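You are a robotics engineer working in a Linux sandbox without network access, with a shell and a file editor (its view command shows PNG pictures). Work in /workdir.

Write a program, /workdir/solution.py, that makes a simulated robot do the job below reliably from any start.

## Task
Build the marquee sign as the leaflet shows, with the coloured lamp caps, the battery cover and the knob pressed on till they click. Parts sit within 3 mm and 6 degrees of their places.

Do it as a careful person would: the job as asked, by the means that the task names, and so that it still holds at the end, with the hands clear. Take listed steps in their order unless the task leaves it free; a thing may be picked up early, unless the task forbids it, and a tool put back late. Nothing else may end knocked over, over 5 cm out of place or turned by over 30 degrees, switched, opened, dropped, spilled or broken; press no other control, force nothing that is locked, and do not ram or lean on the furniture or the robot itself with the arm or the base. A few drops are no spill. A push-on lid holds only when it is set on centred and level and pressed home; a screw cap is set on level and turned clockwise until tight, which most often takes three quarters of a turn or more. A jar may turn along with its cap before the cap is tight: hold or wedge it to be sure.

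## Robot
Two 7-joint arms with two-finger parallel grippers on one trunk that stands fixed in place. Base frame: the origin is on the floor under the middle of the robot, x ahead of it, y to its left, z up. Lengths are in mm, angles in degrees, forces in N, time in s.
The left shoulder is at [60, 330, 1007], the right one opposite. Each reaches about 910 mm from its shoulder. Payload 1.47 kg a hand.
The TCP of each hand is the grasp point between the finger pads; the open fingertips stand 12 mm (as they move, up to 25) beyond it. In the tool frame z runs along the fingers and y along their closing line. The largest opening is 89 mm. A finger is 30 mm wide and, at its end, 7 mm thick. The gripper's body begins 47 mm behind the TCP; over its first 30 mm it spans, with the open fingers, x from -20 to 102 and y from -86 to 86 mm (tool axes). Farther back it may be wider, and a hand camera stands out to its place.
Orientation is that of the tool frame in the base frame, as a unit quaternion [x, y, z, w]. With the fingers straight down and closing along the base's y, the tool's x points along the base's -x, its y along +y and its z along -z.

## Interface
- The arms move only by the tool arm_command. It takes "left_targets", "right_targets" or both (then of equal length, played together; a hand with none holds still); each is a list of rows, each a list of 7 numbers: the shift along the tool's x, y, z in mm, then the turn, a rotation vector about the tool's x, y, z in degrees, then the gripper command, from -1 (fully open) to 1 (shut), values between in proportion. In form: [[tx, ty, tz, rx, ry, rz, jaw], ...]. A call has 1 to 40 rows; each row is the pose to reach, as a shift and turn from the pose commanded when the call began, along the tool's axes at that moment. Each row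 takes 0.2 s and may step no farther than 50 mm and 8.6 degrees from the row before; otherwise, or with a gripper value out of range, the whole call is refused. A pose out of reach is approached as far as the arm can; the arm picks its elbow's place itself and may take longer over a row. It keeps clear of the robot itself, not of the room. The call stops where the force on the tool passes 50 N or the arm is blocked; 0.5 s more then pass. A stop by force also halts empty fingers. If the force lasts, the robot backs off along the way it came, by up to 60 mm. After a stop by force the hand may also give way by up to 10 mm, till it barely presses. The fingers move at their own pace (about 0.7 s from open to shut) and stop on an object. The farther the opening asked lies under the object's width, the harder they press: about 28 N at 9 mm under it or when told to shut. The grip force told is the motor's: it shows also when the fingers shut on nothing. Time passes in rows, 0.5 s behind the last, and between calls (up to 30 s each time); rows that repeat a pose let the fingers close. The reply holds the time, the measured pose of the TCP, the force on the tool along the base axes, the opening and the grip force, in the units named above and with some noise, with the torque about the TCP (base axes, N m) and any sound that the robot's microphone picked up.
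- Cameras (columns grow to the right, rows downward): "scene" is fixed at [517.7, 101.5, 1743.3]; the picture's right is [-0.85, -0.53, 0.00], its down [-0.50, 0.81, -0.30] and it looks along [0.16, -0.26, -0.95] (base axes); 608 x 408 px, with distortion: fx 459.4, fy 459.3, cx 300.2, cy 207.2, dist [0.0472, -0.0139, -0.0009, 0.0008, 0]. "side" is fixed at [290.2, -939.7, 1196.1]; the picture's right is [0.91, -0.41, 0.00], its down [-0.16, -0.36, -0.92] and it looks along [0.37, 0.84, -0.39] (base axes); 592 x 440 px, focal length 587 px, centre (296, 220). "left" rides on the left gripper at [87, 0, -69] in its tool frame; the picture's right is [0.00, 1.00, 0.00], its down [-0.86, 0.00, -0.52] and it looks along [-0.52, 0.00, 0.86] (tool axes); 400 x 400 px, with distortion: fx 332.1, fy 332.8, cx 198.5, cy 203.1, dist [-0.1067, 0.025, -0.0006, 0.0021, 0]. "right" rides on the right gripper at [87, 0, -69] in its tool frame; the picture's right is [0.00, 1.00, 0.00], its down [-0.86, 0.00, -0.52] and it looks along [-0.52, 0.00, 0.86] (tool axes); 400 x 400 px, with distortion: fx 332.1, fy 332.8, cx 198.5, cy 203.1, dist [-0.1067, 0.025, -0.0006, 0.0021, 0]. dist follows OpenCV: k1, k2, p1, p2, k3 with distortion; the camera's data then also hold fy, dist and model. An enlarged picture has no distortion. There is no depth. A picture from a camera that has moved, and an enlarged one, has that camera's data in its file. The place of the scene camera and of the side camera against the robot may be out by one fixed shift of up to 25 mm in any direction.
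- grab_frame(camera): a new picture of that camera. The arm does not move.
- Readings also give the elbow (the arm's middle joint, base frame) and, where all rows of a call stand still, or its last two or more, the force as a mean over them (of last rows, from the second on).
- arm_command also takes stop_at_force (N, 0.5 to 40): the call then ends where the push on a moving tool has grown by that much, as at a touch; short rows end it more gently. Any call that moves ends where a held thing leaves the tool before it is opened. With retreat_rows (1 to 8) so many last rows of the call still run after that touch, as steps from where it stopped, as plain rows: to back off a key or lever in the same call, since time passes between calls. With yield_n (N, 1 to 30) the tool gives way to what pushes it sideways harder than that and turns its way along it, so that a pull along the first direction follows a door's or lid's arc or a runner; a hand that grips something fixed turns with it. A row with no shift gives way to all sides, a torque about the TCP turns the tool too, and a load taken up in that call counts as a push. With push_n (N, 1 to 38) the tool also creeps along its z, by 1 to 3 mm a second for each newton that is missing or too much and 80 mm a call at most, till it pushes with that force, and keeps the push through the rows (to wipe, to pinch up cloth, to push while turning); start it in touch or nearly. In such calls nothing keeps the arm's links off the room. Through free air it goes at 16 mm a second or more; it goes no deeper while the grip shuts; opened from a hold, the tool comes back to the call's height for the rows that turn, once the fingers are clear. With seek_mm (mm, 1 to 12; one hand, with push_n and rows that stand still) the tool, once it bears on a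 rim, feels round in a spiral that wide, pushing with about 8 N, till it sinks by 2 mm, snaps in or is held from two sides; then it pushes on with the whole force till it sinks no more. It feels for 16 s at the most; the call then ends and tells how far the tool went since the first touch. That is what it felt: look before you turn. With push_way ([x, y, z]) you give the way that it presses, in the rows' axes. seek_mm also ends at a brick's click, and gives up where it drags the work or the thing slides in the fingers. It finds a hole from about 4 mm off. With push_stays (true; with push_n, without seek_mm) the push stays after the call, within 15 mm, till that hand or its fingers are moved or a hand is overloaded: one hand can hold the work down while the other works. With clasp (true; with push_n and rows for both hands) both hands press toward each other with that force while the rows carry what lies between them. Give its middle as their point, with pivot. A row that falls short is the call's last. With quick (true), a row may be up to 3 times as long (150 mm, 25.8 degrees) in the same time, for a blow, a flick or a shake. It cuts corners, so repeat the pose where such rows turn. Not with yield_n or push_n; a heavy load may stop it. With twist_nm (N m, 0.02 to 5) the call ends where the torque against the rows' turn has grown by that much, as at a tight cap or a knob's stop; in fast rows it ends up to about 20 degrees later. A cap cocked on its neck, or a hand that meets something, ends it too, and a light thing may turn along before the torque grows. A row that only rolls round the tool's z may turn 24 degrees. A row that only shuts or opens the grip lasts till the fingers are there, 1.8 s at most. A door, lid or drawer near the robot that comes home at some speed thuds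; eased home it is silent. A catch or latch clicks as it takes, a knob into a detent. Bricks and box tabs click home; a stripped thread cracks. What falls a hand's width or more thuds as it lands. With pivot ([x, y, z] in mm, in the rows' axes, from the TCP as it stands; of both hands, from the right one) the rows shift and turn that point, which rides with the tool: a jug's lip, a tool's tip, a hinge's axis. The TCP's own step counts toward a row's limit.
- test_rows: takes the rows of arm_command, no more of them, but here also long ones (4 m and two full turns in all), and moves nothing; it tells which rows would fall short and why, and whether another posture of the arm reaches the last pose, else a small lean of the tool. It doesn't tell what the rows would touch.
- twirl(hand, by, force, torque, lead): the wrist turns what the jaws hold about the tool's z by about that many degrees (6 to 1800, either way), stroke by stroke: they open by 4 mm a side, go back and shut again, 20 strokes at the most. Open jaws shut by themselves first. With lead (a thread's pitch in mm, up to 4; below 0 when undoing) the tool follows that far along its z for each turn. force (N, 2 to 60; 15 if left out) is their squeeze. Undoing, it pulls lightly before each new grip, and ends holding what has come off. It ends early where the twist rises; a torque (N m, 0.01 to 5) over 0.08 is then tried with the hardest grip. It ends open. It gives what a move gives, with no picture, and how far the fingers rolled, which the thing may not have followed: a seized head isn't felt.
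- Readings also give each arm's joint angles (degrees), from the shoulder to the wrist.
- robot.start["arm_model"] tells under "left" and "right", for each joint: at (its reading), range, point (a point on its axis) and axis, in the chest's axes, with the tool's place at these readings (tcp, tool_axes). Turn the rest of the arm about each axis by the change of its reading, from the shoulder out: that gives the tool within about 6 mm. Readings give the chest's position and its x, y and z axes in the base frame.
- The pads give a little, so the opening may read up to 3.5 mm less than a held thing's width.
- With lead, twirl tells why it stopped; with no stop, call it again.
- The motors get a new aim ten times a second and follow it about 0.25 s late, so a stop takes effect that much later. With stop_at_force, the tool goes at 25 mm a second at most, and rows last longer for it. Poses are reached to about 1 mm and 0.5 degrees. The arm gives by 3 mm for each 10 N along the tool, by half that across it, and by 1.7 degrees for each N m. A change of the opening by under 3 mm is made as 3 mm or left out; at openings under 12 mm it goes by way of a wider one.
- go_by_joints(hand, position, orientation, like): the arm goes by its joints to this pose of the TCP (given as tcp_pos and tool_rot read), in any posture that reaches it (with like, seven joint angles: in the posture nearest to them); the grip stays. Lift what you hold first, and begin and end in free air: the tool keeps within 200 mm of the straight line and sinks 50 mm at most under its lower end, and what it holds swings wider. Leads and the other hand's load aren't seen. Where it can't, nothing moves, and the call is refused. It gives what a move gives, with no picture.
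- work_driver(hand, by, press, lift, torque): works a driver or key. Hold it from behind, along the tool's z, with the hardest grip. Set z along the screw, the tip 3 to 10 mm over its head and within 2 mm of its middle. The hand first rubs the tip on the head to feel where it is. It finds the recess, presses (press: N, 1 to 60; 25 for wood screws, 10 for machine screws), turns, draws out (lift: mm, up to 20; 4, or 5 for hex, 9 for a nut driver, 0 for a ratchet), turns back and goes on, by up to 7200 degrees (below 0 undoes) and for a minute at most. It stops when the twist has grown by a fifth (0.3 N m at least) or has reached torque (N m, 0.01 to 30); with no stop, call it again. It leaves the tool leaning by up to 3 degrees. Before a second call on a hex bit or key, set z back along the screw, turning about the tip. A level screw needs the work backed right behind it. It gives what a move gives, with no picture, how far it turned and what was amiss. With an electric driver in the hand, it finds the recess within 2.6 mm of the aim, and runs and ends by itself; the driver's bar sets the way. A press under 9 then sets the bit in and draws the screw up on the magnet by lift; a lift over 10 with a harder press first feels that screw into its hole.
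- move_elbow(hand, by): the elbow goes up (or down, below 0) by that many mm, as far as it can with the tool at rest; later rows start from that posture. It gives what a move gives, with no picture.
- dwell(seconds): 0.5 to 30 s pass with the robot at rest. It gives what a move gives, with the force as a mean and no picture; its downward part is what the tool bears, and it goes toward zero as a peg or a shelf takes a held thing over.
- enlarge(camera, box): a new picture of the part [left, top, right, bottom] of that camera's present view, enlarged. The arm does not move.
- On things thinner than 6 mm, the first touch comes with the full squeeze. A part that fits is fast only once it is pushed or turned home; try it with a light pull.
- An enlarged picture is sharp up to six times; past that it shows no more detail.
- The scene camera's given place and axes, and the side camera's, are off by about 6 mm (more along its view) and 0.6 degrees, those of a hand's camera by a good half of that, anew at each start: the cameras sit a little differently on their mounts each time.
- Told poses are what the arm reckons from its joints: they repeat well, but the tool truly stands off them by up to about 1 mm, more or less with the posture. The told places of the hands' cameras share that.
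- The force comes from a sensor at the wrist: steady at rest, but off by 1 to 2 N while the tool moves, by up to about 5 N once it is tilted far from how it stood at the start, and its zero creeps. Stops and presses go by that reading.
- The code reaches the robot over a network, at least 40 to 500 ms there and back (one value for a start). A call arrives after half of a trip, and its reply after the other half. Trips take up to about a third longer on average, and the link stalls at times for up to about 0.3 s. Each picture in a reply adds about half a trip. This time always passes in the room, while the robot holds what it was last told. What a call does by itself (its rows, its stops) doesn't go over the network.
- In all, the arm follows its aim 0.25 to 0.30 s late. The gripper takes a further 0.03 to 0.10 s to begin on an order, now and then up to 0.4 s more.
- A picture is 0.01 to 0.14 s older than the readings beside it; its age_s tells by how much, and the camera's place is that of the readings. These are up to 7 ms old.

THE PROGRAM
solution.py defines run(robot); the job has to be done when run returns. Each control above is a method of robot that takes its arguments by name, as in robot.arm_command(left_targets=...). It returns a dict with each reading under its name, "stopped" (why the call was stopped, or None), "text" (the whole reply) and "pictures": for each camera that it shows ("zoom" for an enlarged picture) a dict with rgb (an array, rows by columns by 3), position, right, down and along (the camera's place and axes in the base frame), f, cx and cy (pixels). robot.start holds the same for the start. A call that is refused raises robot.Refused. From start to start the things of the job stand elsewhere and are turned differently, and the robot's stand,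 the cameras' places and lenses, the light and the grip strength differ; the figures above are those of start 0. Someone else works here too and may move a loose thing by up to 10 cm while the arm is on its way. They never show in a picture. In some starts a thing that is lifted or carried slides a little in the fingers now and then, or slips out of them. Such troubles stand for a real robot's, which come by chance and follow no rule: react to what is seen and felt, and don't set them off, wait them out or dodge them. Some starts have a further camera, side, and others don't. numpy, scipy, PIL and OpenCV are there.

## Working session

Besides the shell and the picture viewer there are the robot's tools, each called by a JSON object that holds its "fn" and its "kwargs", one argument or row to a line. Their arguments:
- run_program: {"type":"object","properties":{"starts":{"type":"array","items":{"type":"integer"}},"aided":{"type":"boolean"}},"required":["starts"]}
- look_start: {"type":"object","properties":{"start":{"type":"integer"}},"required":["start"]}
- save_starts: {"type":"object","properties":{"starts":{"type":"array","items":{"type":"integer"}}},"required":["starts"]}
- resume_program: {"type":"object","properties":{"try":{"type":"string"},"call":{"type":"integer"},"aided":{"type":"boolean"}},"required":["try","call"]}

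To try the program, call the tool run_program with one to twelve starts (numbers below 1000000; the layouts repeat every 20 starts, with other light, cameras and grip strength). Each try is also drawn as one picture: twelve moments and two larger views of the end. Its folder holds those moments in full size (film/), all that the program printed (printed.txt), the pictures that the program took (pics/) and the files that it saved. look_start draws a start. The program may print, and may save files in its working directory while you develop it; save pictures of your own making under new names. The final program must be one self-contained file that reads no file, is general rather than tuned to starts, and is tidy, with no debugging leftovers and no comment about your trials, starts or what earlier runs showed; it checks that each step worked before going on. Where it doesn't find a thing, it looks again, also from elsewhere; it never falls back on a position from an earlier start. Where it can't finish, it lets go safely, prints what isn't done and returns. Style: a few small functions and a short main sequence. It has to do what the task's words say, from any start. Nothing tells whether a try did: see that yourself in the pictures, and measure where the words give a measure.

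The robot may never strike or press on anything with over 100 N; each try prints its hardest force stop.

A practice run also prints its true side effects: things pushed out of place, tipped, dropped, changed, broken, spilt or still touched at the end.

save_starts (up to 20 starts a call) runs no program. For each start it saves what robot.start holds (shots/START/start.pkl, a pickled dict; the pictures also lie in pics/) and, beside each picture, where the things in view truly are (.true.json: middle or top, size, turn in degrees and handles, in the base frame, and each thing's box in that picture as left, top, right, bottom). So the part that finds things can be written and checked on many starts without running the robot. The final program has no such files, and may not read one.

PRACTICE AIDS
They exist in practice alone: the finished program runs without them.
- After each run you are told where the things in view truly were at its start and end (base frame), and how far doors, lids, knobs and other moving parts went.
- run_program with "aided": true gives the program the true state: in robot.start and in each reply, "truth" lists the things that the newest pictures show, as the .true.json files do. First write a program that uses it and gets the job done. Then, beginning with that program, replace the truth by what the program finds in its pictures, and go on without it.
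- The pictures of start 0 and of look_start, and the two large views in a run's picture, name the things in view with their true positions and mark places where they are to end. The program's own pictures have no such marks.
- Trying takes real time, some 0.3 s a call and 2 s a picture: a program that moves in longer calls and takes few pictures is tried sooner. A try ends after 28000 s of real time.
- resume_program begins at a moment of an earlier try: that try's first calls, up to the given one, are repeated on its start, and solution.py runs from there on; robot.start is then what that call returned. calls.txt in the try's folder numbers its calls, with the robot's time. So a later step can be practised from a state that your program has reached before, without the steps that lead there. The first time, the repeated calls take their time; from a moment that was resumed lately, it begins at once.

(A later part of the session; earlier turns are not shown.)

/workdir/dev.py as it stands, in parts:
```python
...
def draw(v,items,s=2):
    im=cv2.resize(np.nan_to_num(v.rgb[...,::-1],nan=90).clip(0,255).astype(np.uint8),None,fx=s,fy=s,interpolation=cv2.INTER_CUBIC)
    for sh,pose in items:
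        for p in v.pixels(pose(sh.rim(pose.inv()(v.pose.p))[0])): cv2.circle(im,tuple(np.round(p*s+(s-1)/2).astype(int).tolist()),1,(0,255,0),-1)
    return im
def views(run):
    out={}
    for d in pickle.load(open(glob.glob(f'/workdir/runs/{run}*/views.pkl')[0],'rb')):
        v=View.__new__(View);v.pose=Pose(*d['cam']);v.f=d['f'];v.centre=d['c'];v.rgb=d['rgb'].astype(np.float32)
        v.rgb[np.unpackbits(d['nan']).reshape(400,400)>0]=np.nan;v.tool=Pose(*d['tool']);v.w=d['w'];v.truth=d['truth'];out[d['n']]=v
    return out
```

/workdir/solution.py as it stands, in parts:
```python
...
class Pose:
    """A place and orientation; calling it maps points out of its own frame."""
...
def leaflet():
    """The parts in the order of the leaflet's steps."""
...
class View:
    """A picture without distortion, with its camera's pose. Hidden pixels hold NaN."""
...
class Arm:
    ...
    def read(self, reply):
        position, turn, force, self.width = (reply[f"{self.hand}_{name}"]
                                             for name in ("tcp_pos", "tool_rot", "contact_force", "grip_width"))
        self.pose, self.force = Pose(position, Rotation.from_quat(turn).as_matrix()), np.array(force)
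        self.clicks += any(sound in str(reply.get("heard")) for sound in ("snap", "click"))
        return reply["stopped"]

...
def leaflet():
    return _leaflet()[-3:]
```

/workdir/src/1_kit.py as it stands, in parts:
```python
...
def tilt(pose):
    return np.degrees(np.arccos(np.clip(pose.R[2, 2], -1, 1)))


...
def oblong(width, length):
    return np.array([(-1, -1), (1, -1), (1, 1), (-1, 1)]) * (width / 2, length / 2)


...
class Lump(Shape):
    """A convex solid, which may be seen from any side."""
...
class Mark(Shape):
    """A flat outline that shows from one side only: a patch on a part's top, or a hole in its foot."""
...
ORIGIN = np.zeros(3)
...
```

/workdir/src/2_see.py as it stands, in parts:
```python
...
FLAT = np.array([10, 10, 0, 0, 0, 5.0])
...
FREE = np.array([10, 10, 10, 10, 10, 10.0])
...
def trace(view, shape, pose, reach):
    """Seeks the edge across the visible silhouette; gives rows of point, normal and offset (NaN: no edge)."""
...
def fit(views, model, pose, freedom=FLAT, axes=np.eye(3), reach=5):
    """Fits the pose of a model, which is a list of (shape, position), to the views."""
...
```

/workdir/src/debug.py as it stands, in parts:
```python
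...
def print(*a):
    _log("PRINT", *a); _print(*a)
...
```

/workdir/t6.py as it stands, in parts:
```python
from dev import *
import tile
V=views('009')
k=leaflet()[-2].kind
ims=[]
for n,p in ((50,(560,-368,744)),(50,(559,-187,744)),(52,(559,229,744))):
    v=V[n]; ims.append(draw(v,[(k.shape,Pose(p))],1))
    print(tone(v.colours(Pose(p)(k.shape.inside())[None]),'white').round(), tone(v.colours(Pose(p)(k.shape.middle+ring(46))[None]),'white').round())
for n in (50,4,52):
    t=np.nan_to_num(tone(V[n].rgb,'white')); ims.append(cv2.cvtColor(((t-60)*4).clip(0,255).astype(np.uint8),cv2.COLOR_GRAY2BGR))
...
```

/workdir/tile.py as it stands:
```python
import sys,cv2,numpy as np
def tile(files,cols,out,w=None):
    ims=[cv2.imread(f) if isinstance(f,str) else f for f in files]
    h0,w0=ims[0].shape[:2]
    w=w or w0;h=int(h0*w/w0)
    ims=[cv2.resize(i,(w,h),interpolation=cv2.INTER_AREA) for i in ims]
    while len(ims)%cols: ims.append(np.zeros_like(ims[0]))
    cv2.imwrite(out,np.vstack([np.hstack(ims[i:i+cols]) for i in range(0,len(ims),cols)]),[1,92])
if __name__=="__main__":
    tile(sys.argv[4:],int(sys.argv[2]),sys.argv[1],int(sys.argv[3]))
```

{"fn": "run_program", "kwargs": {
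  "starts": [1,2,3],
  "aided": true
}}

```text
start 1: the program crashed; ended at 74 s after 46 calls; force stops 0; side effects: ms battery is still touched; picture: runs/010_start1/film.png
truly, at the start (base frame, mm): walnut back board middle [763.0, -180.0, 766.0], turned -90.0 degrees; letter b middle [795.0, 120.0, 752.0], turned -90.0 degrees; letter a middle [627.0, 120.0, 752.0], turned -90.0 degrees; letter r middle [795.0, -483.0, 752.0], turned -90.0 degrees; battery pack middle [660.0, -445.0, 753.0], turned -90.0 degrees; yellow lamp cap middle [571.0, 0.0, 756.0], turned -90.0 degrees; yellow lamp cap middle [571.0, -300.0, 756.0], turned -90.0 degrees; yellow lamp cap middle [627.0, -210.0, 756.0], turned -90.0 degrees; yellow lamp cap middle [571.0, -120.0, 756.0], turned -90.0 degrees; yellow lamp cap middle [627.0, -30.0, 756.0], turned -90.0 degrees; green lamp cap middle [627.0, -330.0, 756.0], turned -90.0 degrees; green lamp cap middle [571.0, -240.0, 756.0], turned -90.0 degrees; green lamp cap middle [627.0, -150.0, 756.0], turned -90.0 degrees; green lamp cap middle [571.0, -60.0, 756.0], turned -90.0 degrees; blue lamp cap middle [571.0, -360.0, 756.0], turned -90.0 degrees; blue lamp cap middle [627.0, -270.0, 756.0], turned -90.0 degrees
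truly, at the end (base frame, mm): walnut back board middle [763.0, -180.0, 766.0], turned -90.0 degrees; letter b middle [795.0, 120.0, 752.0], turned -90.0 degrees; letter a middle [627.0, 120.0, 752.0], turned -90.0 degrees; letter r middle [795.0, -483.0, 752.0], turned -90.0 degrees; battery pack middle [759.0, -342.0, 841.0], turned -90.0 degrees; yellow lamp cap middle [571.0, 0.0, 756.0], turned -90.0 degrees; yellow lamp cap middle [571.0, -300.0, 756.0], turned -90.0 degrees; yellow lamp cap middle [627.0, -210.0, 756.0], turned -90.0 degrees; yellow lamp cap middle [571.0, -120.0, 756.0], turned -90.0 degrees; yellow lamp cap middle [627.0, -30.0, 756.0], turned -90.0 degrees; green lamp cap middle [627.0, -330.0, 756.0], turned -90.0 degrees; green lamp cap middle [571.0, -240.0, 756.0], turned -90.0 degrees; green lamp cap middle [627.0, -150.0, 756.0], turned -90.0 degrees; green lamp cap middle [571.0, -60.0, 756.0], turned -90.0 degrees; blue lamp cap middle [571.0, -360.0, 756.0], turned -90.0 degrees; blue lamp cap middle [627.0, -270.0, 756.0], turned -90.0 degrees
Traceback (most recent call last):
  File "solution.py", line 1160, in run
    try: _G.get("_main", _run)(_Spy(robot))
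         ~~~~~~~~~~~~~~~~~~~~~^^^^^^^^^^^^^
  File "solution.py", line 1081, in run
    persist(bench, part.name, lambda: fit_part(bench, part), part)
    ~~~~~~~^^^^^^^^^^^^^^^^^^^^^^^^^^^^^^^^^^^^^^^^^^^^^^^^^^^^^^^
  File "solution.py", line 1057, in persist
    return step()
  File "solution.py", line 1081, in <lambda>
    persist(bench, part.name, lambda: fit_part(bench, part), part)
                                      ~~~~~~~~^^^^^^^^^^^^^
  File "solution.py", line 1113, in g
    try: r = f(*a, **k)
             ~^^^^^^^^^
  File "solution.py", line 1029, in fit_part
    if not any(set_down(bench, part) for _ in range(2)):
           ~~~^^^^^^^^^^^^^^^^^^^^^^^^^^^^^^^^^^^^^^^^^
  File "solution.py", line 1029, in <genexpr>
    if not any(set_down(bench, part) for _ in range(2)):
               ~~~~~~~~^^^^^^^^^^^^^
  File "solution.py", line 983, in set_down
    arm.go(tool.at_height(bench.clear), tool + (part.entry + 10) * UP)
                                                ^^^^^^^^^^
AttributeError: 'Part' object has no attribute 'entry'

start 2: the program crashed; ended at 77 s after 46 calls; force stops 0; side effects: ms battery is still touched; picture: runs/010_start2/film.png
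truly, at the start (base frame, mm): walnut back board middle [763.0, -180.0, 766.0], turned -90.0 degrees; letter b middle [795.0, 119.0, 752.0], turned -90.0 degrees; letter a middle [627.0, 120.0, 752.0], turned -90.0 degrees; letter r middle [795.0, -484.0, 752.0], turned -90.0 degrees; battery pack middle [660.0, -445.0, 753.0], turned -90.0 degrees; yellow lamp cap middle [571.0, 0.0, 756.0], turned -90.0 degrees; yellow lamp cap middle [571.0, -300.0, 756.0], turned -90.0 degrees; yellow lamp cap middle [627.0, -210.0, 756.0], turned -90.0 degrees; yellow lamp cap middle [571.0, -120.0, 756.0], turned -90.0 degrees; yellow lamp cap middle [627.0, -30.0, 756.0], turned -90.0 degrees; green lamp cap middle [627.0, -330.0, 756.0], turned -90.0 degrees; green lamp cap middle [571.0, -240.0, 756.0], turned -90.0 degrees; green lamp cap middle [627.0, -150.0, 756.0], turned -90.0 degrees; green lamp cap middle [571.0, -60.0, 756.0], turned -90.0 degrees; blue lamp cap middle [571.0, -360.0, 756.0], turned -90.0 degrees; blue lamp cap middle [627.0, -270.0, 756.0], turned -90.0 degrees
truly, at the end (base frame, mm): walnut back board middle [763.0, -180.0, 766.0], turned -90.0 degrees; letter b middle [795.0, 119.0, 752.0], turned -90.0 degrees; letter a middle [627.0, 120.0, 752.0], turned -90.0 degrees; letter r middle [795.0, -484.0, 752.0], turned -90.0 degrees; battery pack middle [761.0, -344.0, 842.0], turned -90.0 degrees; yellow lamp cap middle [571.0, 0.0, 756.0], turned -90.0 degrees; yellow lamp cap middle [571.0, -300.0, 756.0], turned -90.0 degrees; yellow lamp cap middle [627.0, -210.0, 756.0], turned -90.0 degrees; yellow lamp cap middle [571.0, -120.0, 756.0], turned -90.0 degrees; yellow lamp cap middle [627.0, -30.0, 756.0], turned -90.0 degrees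; green lamp cap middle [627.0, -330.0, 756.0], turned -90.0 degrees; green lamp cap middle [571.0, -240.0, 756.0], turned -90.0 degrees; green lamp cap middle [627.0, -150.0, 756.0], turned -90.0 degrees; green lamp cap middle [571.0, -60.0, 756.0], turned -90.0 degrees; blue lamp cap middle [571.0, -360.0, 756.0], turned -90.0 degrees; blue lamp cap middle [627.0, -270.0, 756.0], turned -90.0 degrees
Traceback (most recent call last):
  File "solution.py", line 1160, in run
    try: _G.get("_main", _run)(_Spy(robot))
         ~~~~~~~~~~~~~~~~~~~~~^^^^^^^^^^^^^
  File "solution.py", line 1081, in run
    persist(bench, part.name, lambda: fit_part(bench, part), part)
    ~~~~~~~^^^^^^^^^^^^^^^^^^^^^^^^^^^^^^^^^^^^^^^^^^^^^^^^^^^^^^^
  File "solution.py", line 1057, in persist
    return step()
  File "solution.py", line 1081, in <lambda>
    persist(bench, part.name, lambda: fit_part(bench, part), part)
                                      ~~~~~~~~^^^^^^^^^^^^^
  File "solution.py", line 1113, in g
    try: r = f(*a, **k)
             ~^^^^^^^^^
  File "solution.py", line 1029, in fit_part
    if not any(set_down(bench, part) for _ in range(2)):
           ~~~^^^^^^^^^^^^^^^^^^^^^^^^^^^^^^^^^^^^^^^^^
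  File "solution.py", line 1029, in <genexpr>
    if not any(set_down(bench, part) for _ in range(2)):
               ~~~~~~~~^^^^^^^^^^^^^
  File "solution.py", line 983, in set_down
    arm.go(tool.at_height(bench.clear), tool + (part.entry + 10) * UP)
                                                ^^^^^^^^^^
AttributeError: 'Part' object has no attribute 'entry'

start 3: the program crashed; ended at 79 s after 48 calls; force stops 0; side effects: ms battery is still touched; picture: runs/010_start3/film.png
truly, at the start (base frame, mm): walnut back board middle [763.0, -180.0, 766.0], turned -90.0 degrees; letter b middle [795.0, 119.0, 752.0], turned -90.0 degrees; letter a middle [627.0, 120.0, 752.0], turned -90.0 degrees; letter r middle [795.0, -484.0, 752.0], turned -90.0 degrees; battery pack middle [660.0, -445.0, 753.0], turned -90.0 degrees; yellow lamp cap middle [571.0, 0.0, 756.0], turned -90.0 degrees; yellow lamp cap middle [571.0, -300.0, 756.0], turned -90.0 degrees; yellow lamp cap middle [627.0, -210.0, 756.0], turned -90.0 degrees; yellow lamp cap middle [571.0, -120.0, 756.0], turned -90.0 degrees; yellow lamp cap middle [627.0, -30.0, 756.0], turned -90.0 degrees; green lamp cap middle [627.0, -330.0, 756.0], turned -90.0 degrees; green lamp cap middle [571.0, -240.0, 756.0], turned -90.0 degrees; green lamp cap middle [627.0, -150.0, 756.0], turned -90.0 degrees; green lamp cap middle [571.0, -60.0, 756.0], turned -90.0 degrees; blue lamp cap middle [571.0, -360.0, 756.0], turned -90.0 degrees; blue lamp cap middle [627.0, -270.0, 756.0], turned -90.0 degrees
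truly, at the end (base frame, mm): walnut back board middle [763.0, -180.0, 766.0], turned -90.0 degrees; letter b middle [795.0, 119.0, 752.0], turned -90.0 degrees; letter a middle [627.0, 120.0, 752.0], turned -90.0 degrees; letter r middle [795.0, -484.0, 752.0], turned -90.0 degrees; battery pack middle [757.0, -344.0, 842.0], turned -90.0 degrees; yellow lamp cap middle [571.0, 0.0, 756.0], turned -90.0 degrees; yellow lamp cap middle [571.0, -300.0, 756.0], turned -90.0 degrees; yellow lamp cap middle [627.0, -210.0, 756.0], turned -90.0 degrees; yellow lamp cap middle [571.0, -120.0, 756.0], turned -90.0 degrees; yellow lamp cap middle [627.0, -30.0, 756.0], turned -90.0 degrees; green lamp cap middle [627.0, -330.0, 756.0], turned -90.0 degrees; green lamp cap middle [571.0, -240.0, 756.0], turned -90.0 degrees; green lamp cap middle [627.0, -150.0, 756.0], turned -90.0 degrees; green lamp cap middle [571.0, -60.0, 756.0], turned -90.0 degrees; blue lamp cap middle [571.0, -360.0, 756.0], turned -90.0 degrees; blue lamp cap middle [627.0, -270.0, 756.0], turned -90.0 degrees
Traceback (most recent call last):
  File "solution.py", line 1160, in run
    try: _G.get("_main", _run)(_Spy(robot))
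         ~~~~~~~~~~~~~~~~~~~~~^^^^^^^^^^^^^
  File "solution.py", line 1081, in run
    persist(bench, part.name, lambda: fit_part(bench, part), part)
    ~~~~~~~^^^^^^^^^^^^^^^^^^^^^^^^^^^^^^^^^^^^^^^^^^^^^^^^^^^^^^^
  File "solution.py", line 1057, in persist
    return step()
  File "solution.py", line 1081, in <lambda>
    persist(bench, part.name, lambda: fit_part(bench, part), part)
                                      ~~~~~~~~^^^^^^^^^^^^^
  File "solution.py", line 1113, in g
    try: r = f(*a, **k)
             ~^^^^^^^^^
  File "solution.py", line 1029, in fit_part
    if not any(set_down(bench, part) for _ in range(2)):
           ~~~^^^^^^^^^^^^^^^^^^^^^^^^^^^^^^^^^^^^^^^^^
  File "solution.py", line 1029, in <genexpr>
    if not any(set_down(bench, part) for _ in range(2)):
               ~~~~~~~~^^^^^^^^^^^^^
  File "solution.py", line 983, in set_down
    arm.go(tool.at_height(bench.clear), tool + (part.entry + 10) * UP)
                                                ^^^^^^^^^^
AttributeError: 'Part' object has no attribute 'entry'
```

```bash
cd /workdir && sed -i 's/part\.entry/part.kind.entry/g' src/6_job.py && python3 -m pyflakes solution.py 2>&1 | head; for s in 1 2 3; do cut -c1-220 runs/010_start$s/log.txt | grep -v '^  \|^Trace'; echo; done
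python3 - <<'E'
s=open('/workdir/dev.py').read()
s=s[:s.index('def views(')]+'''def views(run):
    out={}
    for d in pickle.load(open(glob.glob(f'/workdir/runs/{run}/views.pkl')[0] if '_' in run else glob.glob(f'/workdir/runs/{run}*/views.pkl')[0],'rb')):
        v=View.__new__(View);v.pose=Pose(*d['cam']);v.f=d['f'];v.centre=d['c'];v.rgb=(d['rgb'] if 'rgb' in d else cv2.imdecode(d['png'],1)).astype(np.float32)
        h,w=v.rgb.shape[:2]
        v.rgb[np.unpackbits(d['nan'])[:h*w].reshape(h,w)>0]=np.nan;v.tool=Pose(*d['tool']);v.w=d['w'];v.truth=d['truth'];v.by=d.get('by');v.fits=d.get('fits',[]);v.hand=d.get('hand');out[d['n']]=v
    return out
KINDS={p.name.rstrip(' 1'):p.kind for p in leaflet() if p.name[-1] not in '2345'}
def show(v,n='',size=400,items=None):
    if items is None:
        f=[x for x in v.fits if x[0]!='board']
        items=[(s,Pose(x[1],x[2])) for x in sorted(f,key=lambda x:-x[3])[:1] for s,_ in KINDS[x[0]].model]
    im=draw(v,items,size/max(v.rgb.shape[:2])); out=np.zeros((size,size,3),np.uint8); out[:im.shape[0],:im.shape[1]]=im[:size,:size]
    cv2.putText(out,f'{n} {v.by}',(4,16),0,.5,(0,255,255),1); return out
'''
open('/workdir/dev.py','w').write(s)
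open('/workdir/sv.py','w').write('''from dev import *
import tile
# sv.py run from to [cols size]  (several run:from:to allowed)
ims=[]
for a in sys.argv[3:]:
    r,lo,hi=a.split(':')
    ims+=[show(v,n,int(sys.argv[2])) for n,v in views(r).items() if int(lo)<=n<=int(hi)]
tile.tile(ims,int(sys.argv[1]),'v/a.jpg')
''')
E
python3 sv.py 4 350 010_start1:34:60 010_start2:34:60 010_start3:35:60
```

```text
python3.13: No module named pyflakes
[4 11s]    fit find_board board [765.6, -180.3, 759.5] yaw -90.1 tilt 0.0 ag 0.96 ev 347 d [0.1, 1.5, -2.0] 
[4 11s] board [765.6, -180.3, 759.5] yaw -90.1 tilt 0.0
[8 22s]    touch feel [765.8, -171.2, 792.6] above aim 16.3 [-0.4, 0.0, 0.2] 0.0
[8 22s]    feel 4.3
[11 26s]    fit calibrate board [765.3, -181.4, 763.7] yaw -90.0 tilt 0.0 ag 0.72 ev 134 d [-0.3, -1.1, 0.0] 
[11 26s]    fit calibrate board [765.4, -180.7, 759.3] yaw -90.0 tilt 0.0 ag 0.90 ev 241 d [0.1, 0.7, -4.4] 
[13 28s]    fit calibrate board [763.6, -183.7, 763.7] yaw -90.1 tilt 0.0 ag 0.52 ev 7 d [-2.1, -3.4, 0.0] 
[13 28s]    fit calibrate board [763.8, -181.6, 759.0] yaw -90.0 tilt 0.0 ag 0.91 ev 171 d [0.2, 2.1, -4.7] 
[15 30s]    fit calibrate board [765.6, -183.8, 763.7] yaw -90.3 tilt 0.0 ag 0.40 ev -30 d [-0.1, -3.5, 0.0] 
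[15 30s]    fit calibrate board [765.6, -182.2, 758.5] yaw -90.1 tilt 0.0 ag 0.95 ev 146 d [0.0, 1.6, -5.2] 
[17 32s]    fit calibrate board [765.6, -180.5, 763.7] yaw -90.2 tilt 0.0 ag 0.51 ev 3 d [-0.0, -0.3, 0.0] 
[17 32s]    fit calibrate board [765.1, -178.6, 758.6] yaw -90.0 tilt 0.0 ag 0.94 ev 191 d [-0.5, 1.9, -5.2] 
[17 32s] calib right [-2.03, 1.78, -4.87, -0.11, 0.1, 0.0] [762.8, -179.7, 763.7] yaw -90.1 tilt 0.0
[19 35s] survey right [673.0, -420.0, 744.0] battery pack 660,-445 0.88; battery cover 654,-521 1.00; knob 571,-300 0.90; battery pack 487,-561 0.44; knob 625,-208 0.57
[21 38s] survey right [603.0, -179.0, 744.0] battery pack 660,-445 0.88; battery cover 654,-521 1.00; knob 627,-30 0.94; knob 628,-210 0.67; knob 571,0 0.62; battery pack 487,-561 0.44; knob 570,-120 0.52; battery cover 
[24 45s]    fit calibrate board [759.1, -180.3, 763.7] yaw -90.3 tilt 0.0 ag 0.59 ev 50 d [-3.7, -0.7, 0.0] 
[24 45s]    fit calibrate board [759.0, -179.6, 769.7] yaw -90.4 tilt 0.0 ag 0.94 ev 254 d [-0.2, 0.7, 6.0] 
[26 47s]    fit calibrate board [759.6, -177.7, 763.7] yaw -90.3 tilt 0.0 ag 0.33 ev -74 d [-3.2, 2.0, 0.0] 
[26 47s]    fit calibrate board [759.7, -177.4, 770.1] yaw -90.3 tilt 0.0 ag 0.97 ev 194 d [0.1, 0.3, 6.3] 
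[28 49s]    fit calibrate board [759.2, -178.8, 763.7] yaw -90.4 tilt 0.0 ag 0.31 ev -72 d [-3.7, 0.9, 0.0] 
[28 49s]    fit calibrate board [759.5, -178.6, 770.4] yaw -90.3 tilt 0.0 ag 0.96 ev 176 d [0.3, 0.2, 6.6] 
[30 52s]    fit calibrate board [759.9, -180.6, 763.7] yaw -90.3 tilt 0.0 ag 0.41 ev -32 d [-2.9, -0.9, 0.0] 
[30 52s]    fit calibrate board [759.7, -180.7, 769.6] yaw -90.4 tilt 0.0 ag 0.95 ev 162 d [-0.2, -0.1, 5.8] 
[30 52s] calib left [-0.34, -2.26, 6.16, -0.04, -0.27, -0.0] [762.3, -178.8, 763.7] yaw -90.1 tilt 0.0
[32 54s] survey left [673.0, 101.0, 744.0] battery pack 660,-445 0.88; battery cover 654,-521 1.00; knob 570,1 0.92; knob 626,-29 0.79; knob 628,-210 0.67; battery pack 487,-561 0.44; knob 570,-120 0.52; battery cover 56
[37 60s]    locate battery pack [659.8, -445.2, 743.2] yaw 90.0 tilt 2.6 ag 0.86 ev 112 [('battery pa', 660.0, -445.0, 753.0, -90.0, 0)]
[37 60s]    fit inspect battery pack [659.9, -444.8, 743.7] yaw 90.0 tilt 0.0 ag 0.81 ev 98 d [0.1, 0.4, 0.0] [('battery pa', 660.0, -445.0, 753.0, -90.0, 0)]
[37 60s] battery pack FOUND [659.9, -444.8, 743.7] yaw 90.0 tilt 0.0 [('battery pa', 660.0, -445.0, 753.0, -90.0, 0)]
[37 60s]    plan seatings ('right', '[658.3, -444.8, 774.8] h 0 l 31')
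[40 65s]    fit pick battery pack [659.9, -444.5, 743.7] yaw 90.0 tilt 0.0 ag 0.77 ev 42 d [0.0, 0.3, 0.0] [('battery pa', 660.0, -445.0, 753.0, -90.0, 0)]
[44 71s]    picked 26.4
[46 74s]    fit align battery pack [758.6, -341.9, 831.6] yaw 90.3 tilt 0.3 ag 0.91 ev 28 d [-0.1, 0.7, -0.6] [('battery pa', 759.0, -342.0, 841.0, -90.0, 0)]
[46 74s]    fit align board [763.2, -178.7, 763.7] yaw -90.0 tilt 0.0 ag 0.67 ev 43 d [0.9, 0.2, 0.0] 
[46 74s] Traceback (most recent call last):
AttributeError: 'Part' object has no attribute 'entry'

[46 74s] wall 101 from 13:03:48 cpu 3 views 16

[4 10s]    fit find_board board [761.5, -181.5, 766.9] yaw -89.8 tilt 0.0 ag 0.98 ev 352 d [-0.2, 1.3, -1.9] 
[4 10s] board [761.5, -181.5, 766.9] yaw -89.8 tilt 0.0
[8 22s]    touch feel [762.2, -172.0, 792.8] above aim 9.0 [-0.5, -1.2, 1.4] 0.0
[8 22s]    feel -3.0
[11 25s]    fit calibrate board [761.2, -180.4, 763.9] yaw -89.7 tilt 0.0 ag 0.82 ev 189 d [-0.4, 1.1, 0.0] 
[11 25s]    fit calibrate board [761.1, -180.8, 767.1] yaw -89.8 tilt 0.0 ag 0.89 ev 234 d [-0.0, -0.4, 3.1] 
[13 27s]    fit calibrate board [762.0, -179.2, 763.9] yaw -89.8 tilt 0.0 ag 0.56 ev 25 d [0.5, 2.3, 0.0] 
[13 27s]    fit calibrate board [761.6, -179.3, 767.0] yaw -89.8 tilt 0.0 ag 0.92 ev 169 d [-0.5, -0.2, 3.1] 
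[15 30s]    fit calibrate board [762.0, -179.6, 763.9] yaw -89.8 tilt 0.0 ag 0.58 ev 27 d [0.4, 1.9, 0.0] 
[15 30s]    fit calibrate board [761.7, -179.8, 767.0] yaw -89.8 tilt 0.0 ag 0.94 ev 141 d [-0.3, -0.3, 3.1] 
[17 32s]    fit calibrate board [762.7, -181.4, 763.9] yaw -89.8 tilt 0.0 ag 0.78 ev 118 d [1.1, 0.1, 0.0] 
[17 32s]    fit calibrate board [762.7, -182.0, 766.4] yaw -89.9 tilt 0.0 ag 0.97 ev 193 d [0.1, -0.7, 2.5] 
[17 32s] calib right [-0.02, -1.51, 2.91, 0.21, -0.11, -0.0] [763.7, -179.8, 763.9] yaw -89.8 tilt 0.0
[19 35s] survey right [675.0, -420.0, 744.0] battery pack 661,-446 0.88; battery cover 656,-522 1.00; knob 628,-209 0.57; knob 571,-301 0.54; battery pack 473,-564 0.39
[21 38s] survey right [604.0, -180.0, 744.0] battery pack 661,-446 0.88; battery cover 656,-522 1.00; knob 627,-31 0.90; knob 628,-211 0.85; knob 571,-121 0.67; knob 571,-1 0.65; battery pack 473,-564 0.39; knob 573,-301
[24 45s]    fit calibrate board [760.3, -181.9, 763.9] yaw -90.3 tilt 0.0 ag 0.49 ev -6 d [-3.4, -2.1, 0.0] 
[24 45s]    fit calibrate board [760.3, -181.0, 771.2] yaw -90.3 tilt 0.0 ag 0.93 ev 248 d [0.1, 0.8, 7.3] 
[26 48s]    fit calibrate board [760.9, -179.9, 763.9] yaw -90.4 tilt 0.0 ag 0.34 ev -70 d [-2.8, -0.1, -0.0] 
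[26 48s]    fit calibrate board [761.2, -179.0, 770.8] yaw -90.3 tilt 0.0 ag 0.97 ev 194 d [0.4, 0.9, 6.9] 
[28 50s]    fit calibrate board [761.3, -180.8, 763.9] yaw -90.3 tilt 0.0 ag 0.32 ev -70 d [-2.4, -1.0, 0.0] 
[28 50s]    fit calibrate board [761.5, -180.3, 771.0] yaw -90.3 tilt 0.0 ag 0.95 ev 174 d [0.3, 0.6, 7.1] 
[30 53s]    fit calibrate board [762.6, -181.2, 763.9] yaw -90.2 tilt 0.0 ag 0.38 ev -45 d [-1.1, -1.4, 0.0] 
[30 53s]    fit calibrate board [762.0, -181.2, 770.9] yaw -90.3 tilt 0.0 ag 0.97 ev 170 d [-0.5, 0.0, 7.0] 
[30 53s] calib left [-0.19, -0.61, 7.04, 0.16, -0.39, -0.0] [764.1, -179.5, 763.9] yaw -89.8 tilt 0.0
[32 56s] survey left [673.0, 100.0, 744.0] battery pack 661,-446 0.88; battery cover 656,-522 1.00; knob 628,-211 0.85; knob 572,1 0.75; knob 571,-121 0.67; battery pack 473,-564 0.39; knob 629,-29 0.52; knob 573,-301 0.
[37 63s]    locate battery pack [660.9, -445.8, 742.8] yaw 90.2 tilt 2.4 ag 0.86 ev 112 [('battery pa', 660.0, -445.0, 753.0, -90.0, 0)]
[37 63s]    fit inspect battery pack [660.9, -445.5, 743.9] yaw 90.0 tilt 0.0 ag 0.81 ev 96 d [0.1, 0.4, 0.0] [('battery pa', 660.0, -445.0, 753.0, -90.0, 0)]
[37 63s] battery pack FOUND [660.9, -445.5, 743.9] yaw 90.0 tilt 0.0 [('battery pa', 660.0, -445.0, 753.0, -90.0, 0)]
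[37 63s]    plan seatings ('right', '[659.4, -445.5, 775.0] h 0 l 31')
[40 68s]    fit pick battery pack [660.9, -445.3, 743.9] yaw 89.9 tilt 0.0 ag 0.76 ev 40 d [-0.1, 0.2, 0.0] [('battery pa', 660.0, -445.0, 753.0, -90.0, 0)]
[44 74s]    picked 26.2
[46 76s]    fit align battery pack [759.5, -344.2, 828.5] yaw 89.5 tilt 3.0 ag 0.97 ev 31 d [-2.2, -1.0, -4.6] [('battery pa', 761.0, -344.0, 842.0, -90.0, 0)]
[46 76s]    fit align board [763.5, -179.3, 763.9] yaw -89.8 tilt 0.0 ag 0.61 ev 26 d [-0.6, 0.2, -0.0] 
[46 76s] Traceback (most recent call last):
AttributeError: 'Part' object has no attribute 'entry'

[46 76s] wall 104 from 13:03:46 cpu 3 views 16

[4 10s]    fit find_board board [763.0, -181.7, 767.1] yaw -90.2 tilt 0.0 ag 0.97 ev 346 d [0.1, 1.3, -2.7] 
[4 10s] board [763.0, -181.7, 767.1] yaw -90.2 tilt 0.0
[8 22s]    touch feel [763.6, -171.6, 793.3] above aim 9.3 [0.1, 0.1, 0.9] 0.0
[8 22s]    feel -2.7
[11 25s]    fit calibrate board [763.6, -180.6, 764.4] yaw -90.2 tilt 0.0 ag 0.83 ev 199 d [0.6, 1.0, 0.0] 
[11 25s]    fit calibrate board [763.5, -180.9, 767.4] yaw -90.2 tilt 0.0 ag 0.91 ev 246 d [-0.1, -0.3, 3.0] 
[13 28s]    fit calibrate board [764.4, -179.9, 764.4] yaw -90.3 tilt 0.0 ag 0.57 ev 30 d [1.5, 1.8, 0.0] 
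[13 28s]    fit calibrate board [763.9, -180.1, 767.5] yaw -90.2 tilt 0.0 ag 0.94 ev 174 d [-0.5, -0.2, 3.1] 
[15 30s]    fit calibrate board [764.0, -180.7, 764.4] yaw -90.3 tilt 0.0 ag 0.67 ev 57 d [1.0, 1.0, 0.0] 
[15 30s]    fit calibrate board [763.9, -180.9, 767.2] yaw -90.3 tilt 0.0 ag 0.96 ev 149 d [-0.1, -0.2, 2.8] 
[17 32s]    fit calibrate board [763.9, -180.6, 764.4] yaw -90.2 tilt 0.0 ag 0.77 ev 112 d [0.9, 1.1, 0.0] 
[17 32s]    fit calibrate board [764.0, -181.3, 767.1] yaw -90.3 tilt 0.0 ag 0.95 ev 187 d [0.1, -0.7, 2.7] 
[17 32s] calib right [0.13, -0.59, 2.87, 0.11, -0.03, -0.0] [764.7, -180.7, 764.4] yaw -90.2 tilt 0.0
[19 36s] survey right [674.0, -420.0, 744.0] battery pack 661,-446 0.88; battery cover 655,-522 1.00; knob 573,-301 0.85; knob 630,-209 0.59; battery pack 471,-561 0.38
[21 39s] survey right [605.0, -180.0, 744.0] battery pack 661,-446 0.88; battery cover 655,-522 1.00; knob 629,-31 0.81; knob 629,-212 0.75; knob 572,-121 0.65; battery pack 471,-561 0.38; battery cover 561,-395 0.52; kn
[24 47s]    fit calibrate board [766.5, -181.2, 764.4] yaw -90.2 tilt 0.0 ag 0.94 ev 254 d [1.8, -0.5, 0.0] 
[24 47s]    fit calibrate board [766.5, -181.1, 765.1] yaw -90.2 tilt 0.0 ag 0.94 ev 254 d [-0.0, 0.1, 0.6] 
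[26 50s]    fit calibrate board [763.9, -182.3, 764.4] yaw -90.2 tilt 0.0 ag 0.98 ev 203 d [-0.8, -1.6, 0.0] 
[26 50s]    fit calibrate board [763.9, -182.3, 764.7] yaw -90.2 tilt 0.0 ag 0.99 ev 205 d [0.0, 0.0, 0.3] 
[28 53s]    fit calibrate board [765.6, -180.8, 764.4] yaw -90.2 tilt 0.0 ag 0.93 ev 166 d [1.0, -0.1, -0.0] 
[28 53s]    fit calibrate board [765.6, -180.8, 765.0] yaw -90.2 tilt 0.0 ag 0.94 ev 168 d [-0.0, 0.0, 0.5] 
[30 55s]    fit calibrate board [765.9, -179.1, 764.4] yaw -90.2 tilt 0.0 ag 0.98 ev 178 d [1.2, 1.6, 0.0] 
[30 55s]    fit calibrate board [765.9, -179.1, 765.0] yaw -90.2 tilt 0.0 ag 0.98 ev 178 d [-0.0, -0.0, 0.6] 
[30 55s] calib left [-0.53, 1.83, 0.51, -0.33, 0.12, -0.0] [763.0, -179.5, 764.4] yaw -90.2 tilt 0.0
[32 57s] survey left [674.0, 101.0, 744.0] battery pack 661,-446 0.88; battery cover 655,-522 1.00; knob 629,-212 0.75; knob 572,-121 0.65; knob 569,0 0.56; battery pack 471,-561 0.38; knob 629,-30 0.52; battery cover 56
[37 63s]    locate battery pack [661.3, -446.6, 743.2] yaw 89.8 tilt 2.5 ag 0.88 ev 120 [('battery pa', 660.0, -445.0, 753.0, -90.0, 0)]
[37 63s]    fit inspect battery pack [661.2, -446.4, 744.4] yaw 89.8 tilt 0.0 ag 0.81 ev 96 d [-0.1, 0.3, 0.0] [('battery pa', 660.0, -445.0, 753.0, -90.0, 0)]
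[37 63s] battery pack FOUND [661.2, -446.4, 744.4] yaw 89.8 tilt 0.0 [('battery pa', 660.0, -445.0, 753.0, -90.0, 0)]
[37 63s]    plan seatings ('right', '[659.6, -446.4, 775.5] h 0 l 31')
[40 68s]    fit pick battery pack [661.5, -446.1, 744.4] yaw 89.4 tilt 0.0 ag 0.79 ev 46 d [0.3, 0.3, 0.0] [('battery pa', 660.0, -445.0, 753.0, -90.0, 0)]
[46 76s]    picked 26.5
[48 78s]    fit align battery pack [756.9, -342.6, 829.3] yaw 89.9 tilt 3.0 ag 0.97 ev 31 d [-2.2, -0.1, -4.1] [('battery pa', 757.0, -343.0, 841.0, -90.0, 0)]
[48 78s]    fit align board [764.8, -181.1, 764.4] yaw -90.1 tilt 0.0 ag 0.72 ev 55 d [1.8, -1.6, 0.0] 
[48 78s] Traceback (most recent call last):
AttributeError: 'Part' object has no attribute 'entry'

[48 78s] wall 104 from 13:03:47 cpu 3 views 16
```

View /workdir/v/a.jpg

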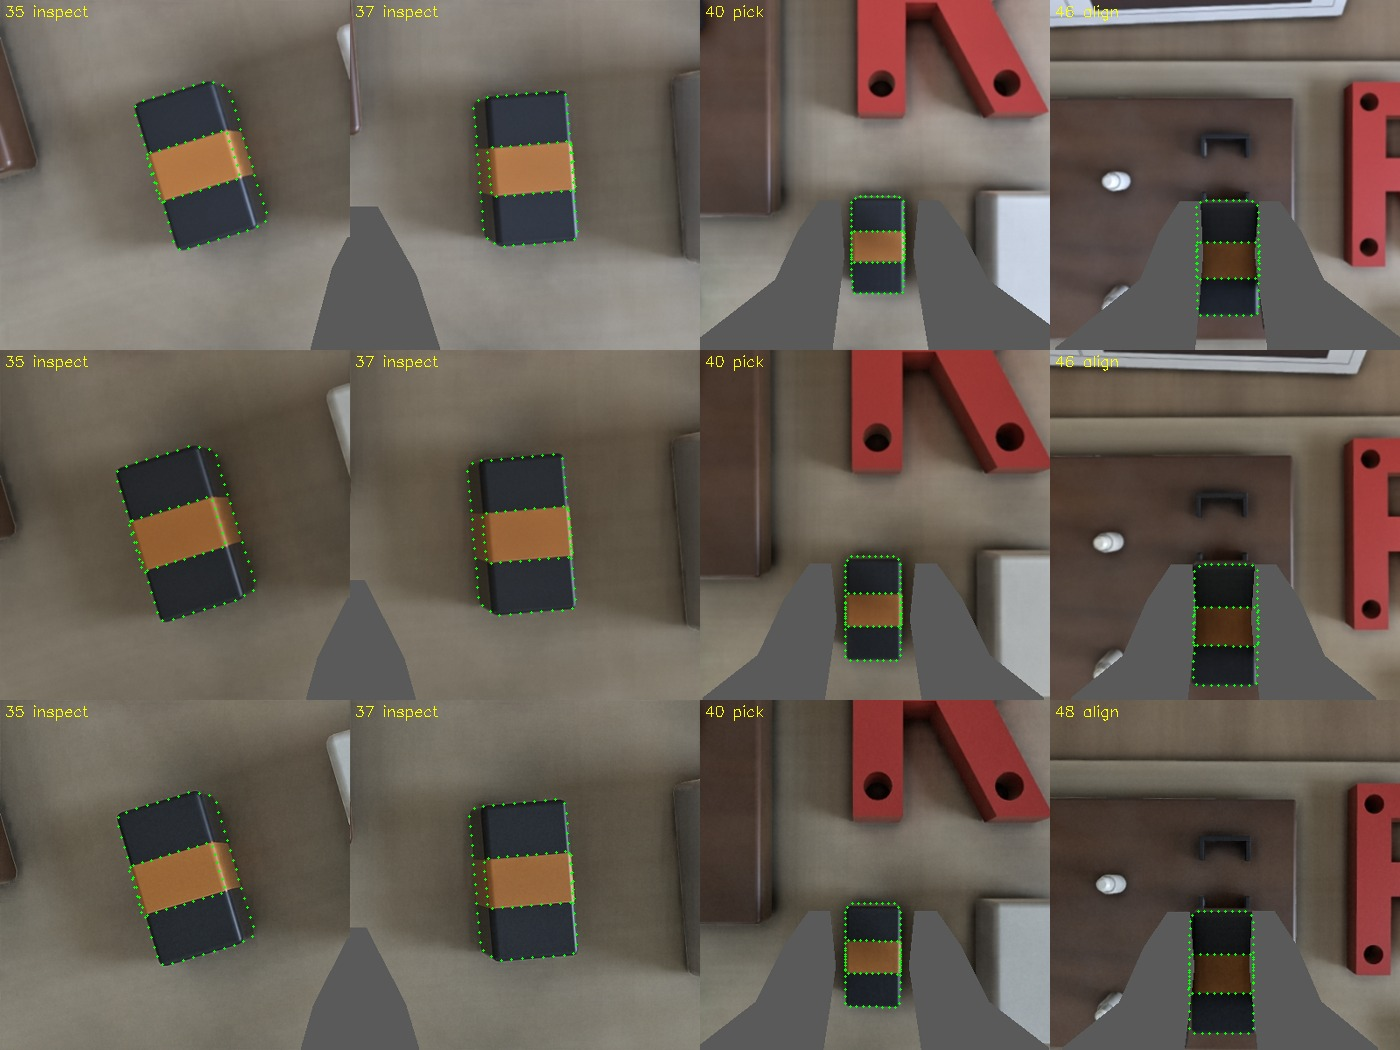

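```bash
cd /workdir && cat > shape_fit.py <<'E'
from dev import *
import sol
from scipy.optimize import minimize
def refine(make, x0, sets, steps=None, show=True):
    """make(x)->model; sets: list of (views, pose). Gauss-Newton by finite differences of robust cost."""
    def cost(x):
        model=make(x); c=0
        for views,pose in sets:
            f=fit(views,model,pose,FLAT,reach=2.5)
            o=np.concatenate([trace(v,s,f.pose*Pose(a),2)[:,6] for v in views for s,a in model])
            c+=np.mean(np.log1p((np.nan_to_num(o,nan=2)/0.25)**2))
        return c/len(sets)
    x0=np.array(x0,float); sim=np.vstack([x0,x0+np.diag(steps or [0.5]*len(x0))])
    r=minimize(cost,x0,method='Nelder-Mead',options=dict(initial_simplex=sim,maxfev=60*len(x0),xatol=.03,fatol=.003))
    print(cost(x0),'->',r.fun,r.x)
    for views,pose in sets:
        f=fit(views,make(r.x),pose,FREE); print('  ',f.pose.p,round(tilt(f.pose),1),round(f.agreement,2))
    return r.x
def pairs(runs,name):
    out=[]
    for r in runs:
        V=[v for v in views(r).values() if v.by=='inspect']
        for a,b in zip(V[::2],V[1::2]):
            if a.fits and a.fits[-1][0]==name and a.fits[-1][3]>.6 and a.fits[-1][2][2,2]>.9999: out.append(([a,b],Pose(*a.fits[-1][1:3])))
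    return out
E
cat > t8.py <<'E'
from shape_fit import *
S=pairs(['010_start1','010_start2','010_start3'],'battery pack')
def make(x):
    w,l,h,r,bw,bl,bh=x
    return [(Lump([oblong(w,l)],[(-r,0.3),(0,0.3+r),(0,h-r),(-r,h)],'banded'),ORIGIN),(Mark([oblong(bw,bl)],[(0,bh)],'orange'),ORIGIN)]
refine(make,[25.8,48,17.5,1,26.4,15.6,17.8],S)
E
time python3 t8.py
```

```text
1.330207423404716 -> 0.9255931700083996 [27.38 48.49 16.36  2.56 24.87 15.34 16.99]
   [ 659.77 -445.13  743.69] 2.9 0.88
   [ 660.76 -445.78  743.25] 2.7 0.87
   [ 661.12 -446.6   743.7 ] 2.7 0.9
real	0m16.118s
user	0m16.239s
sys	0m0.060s
```

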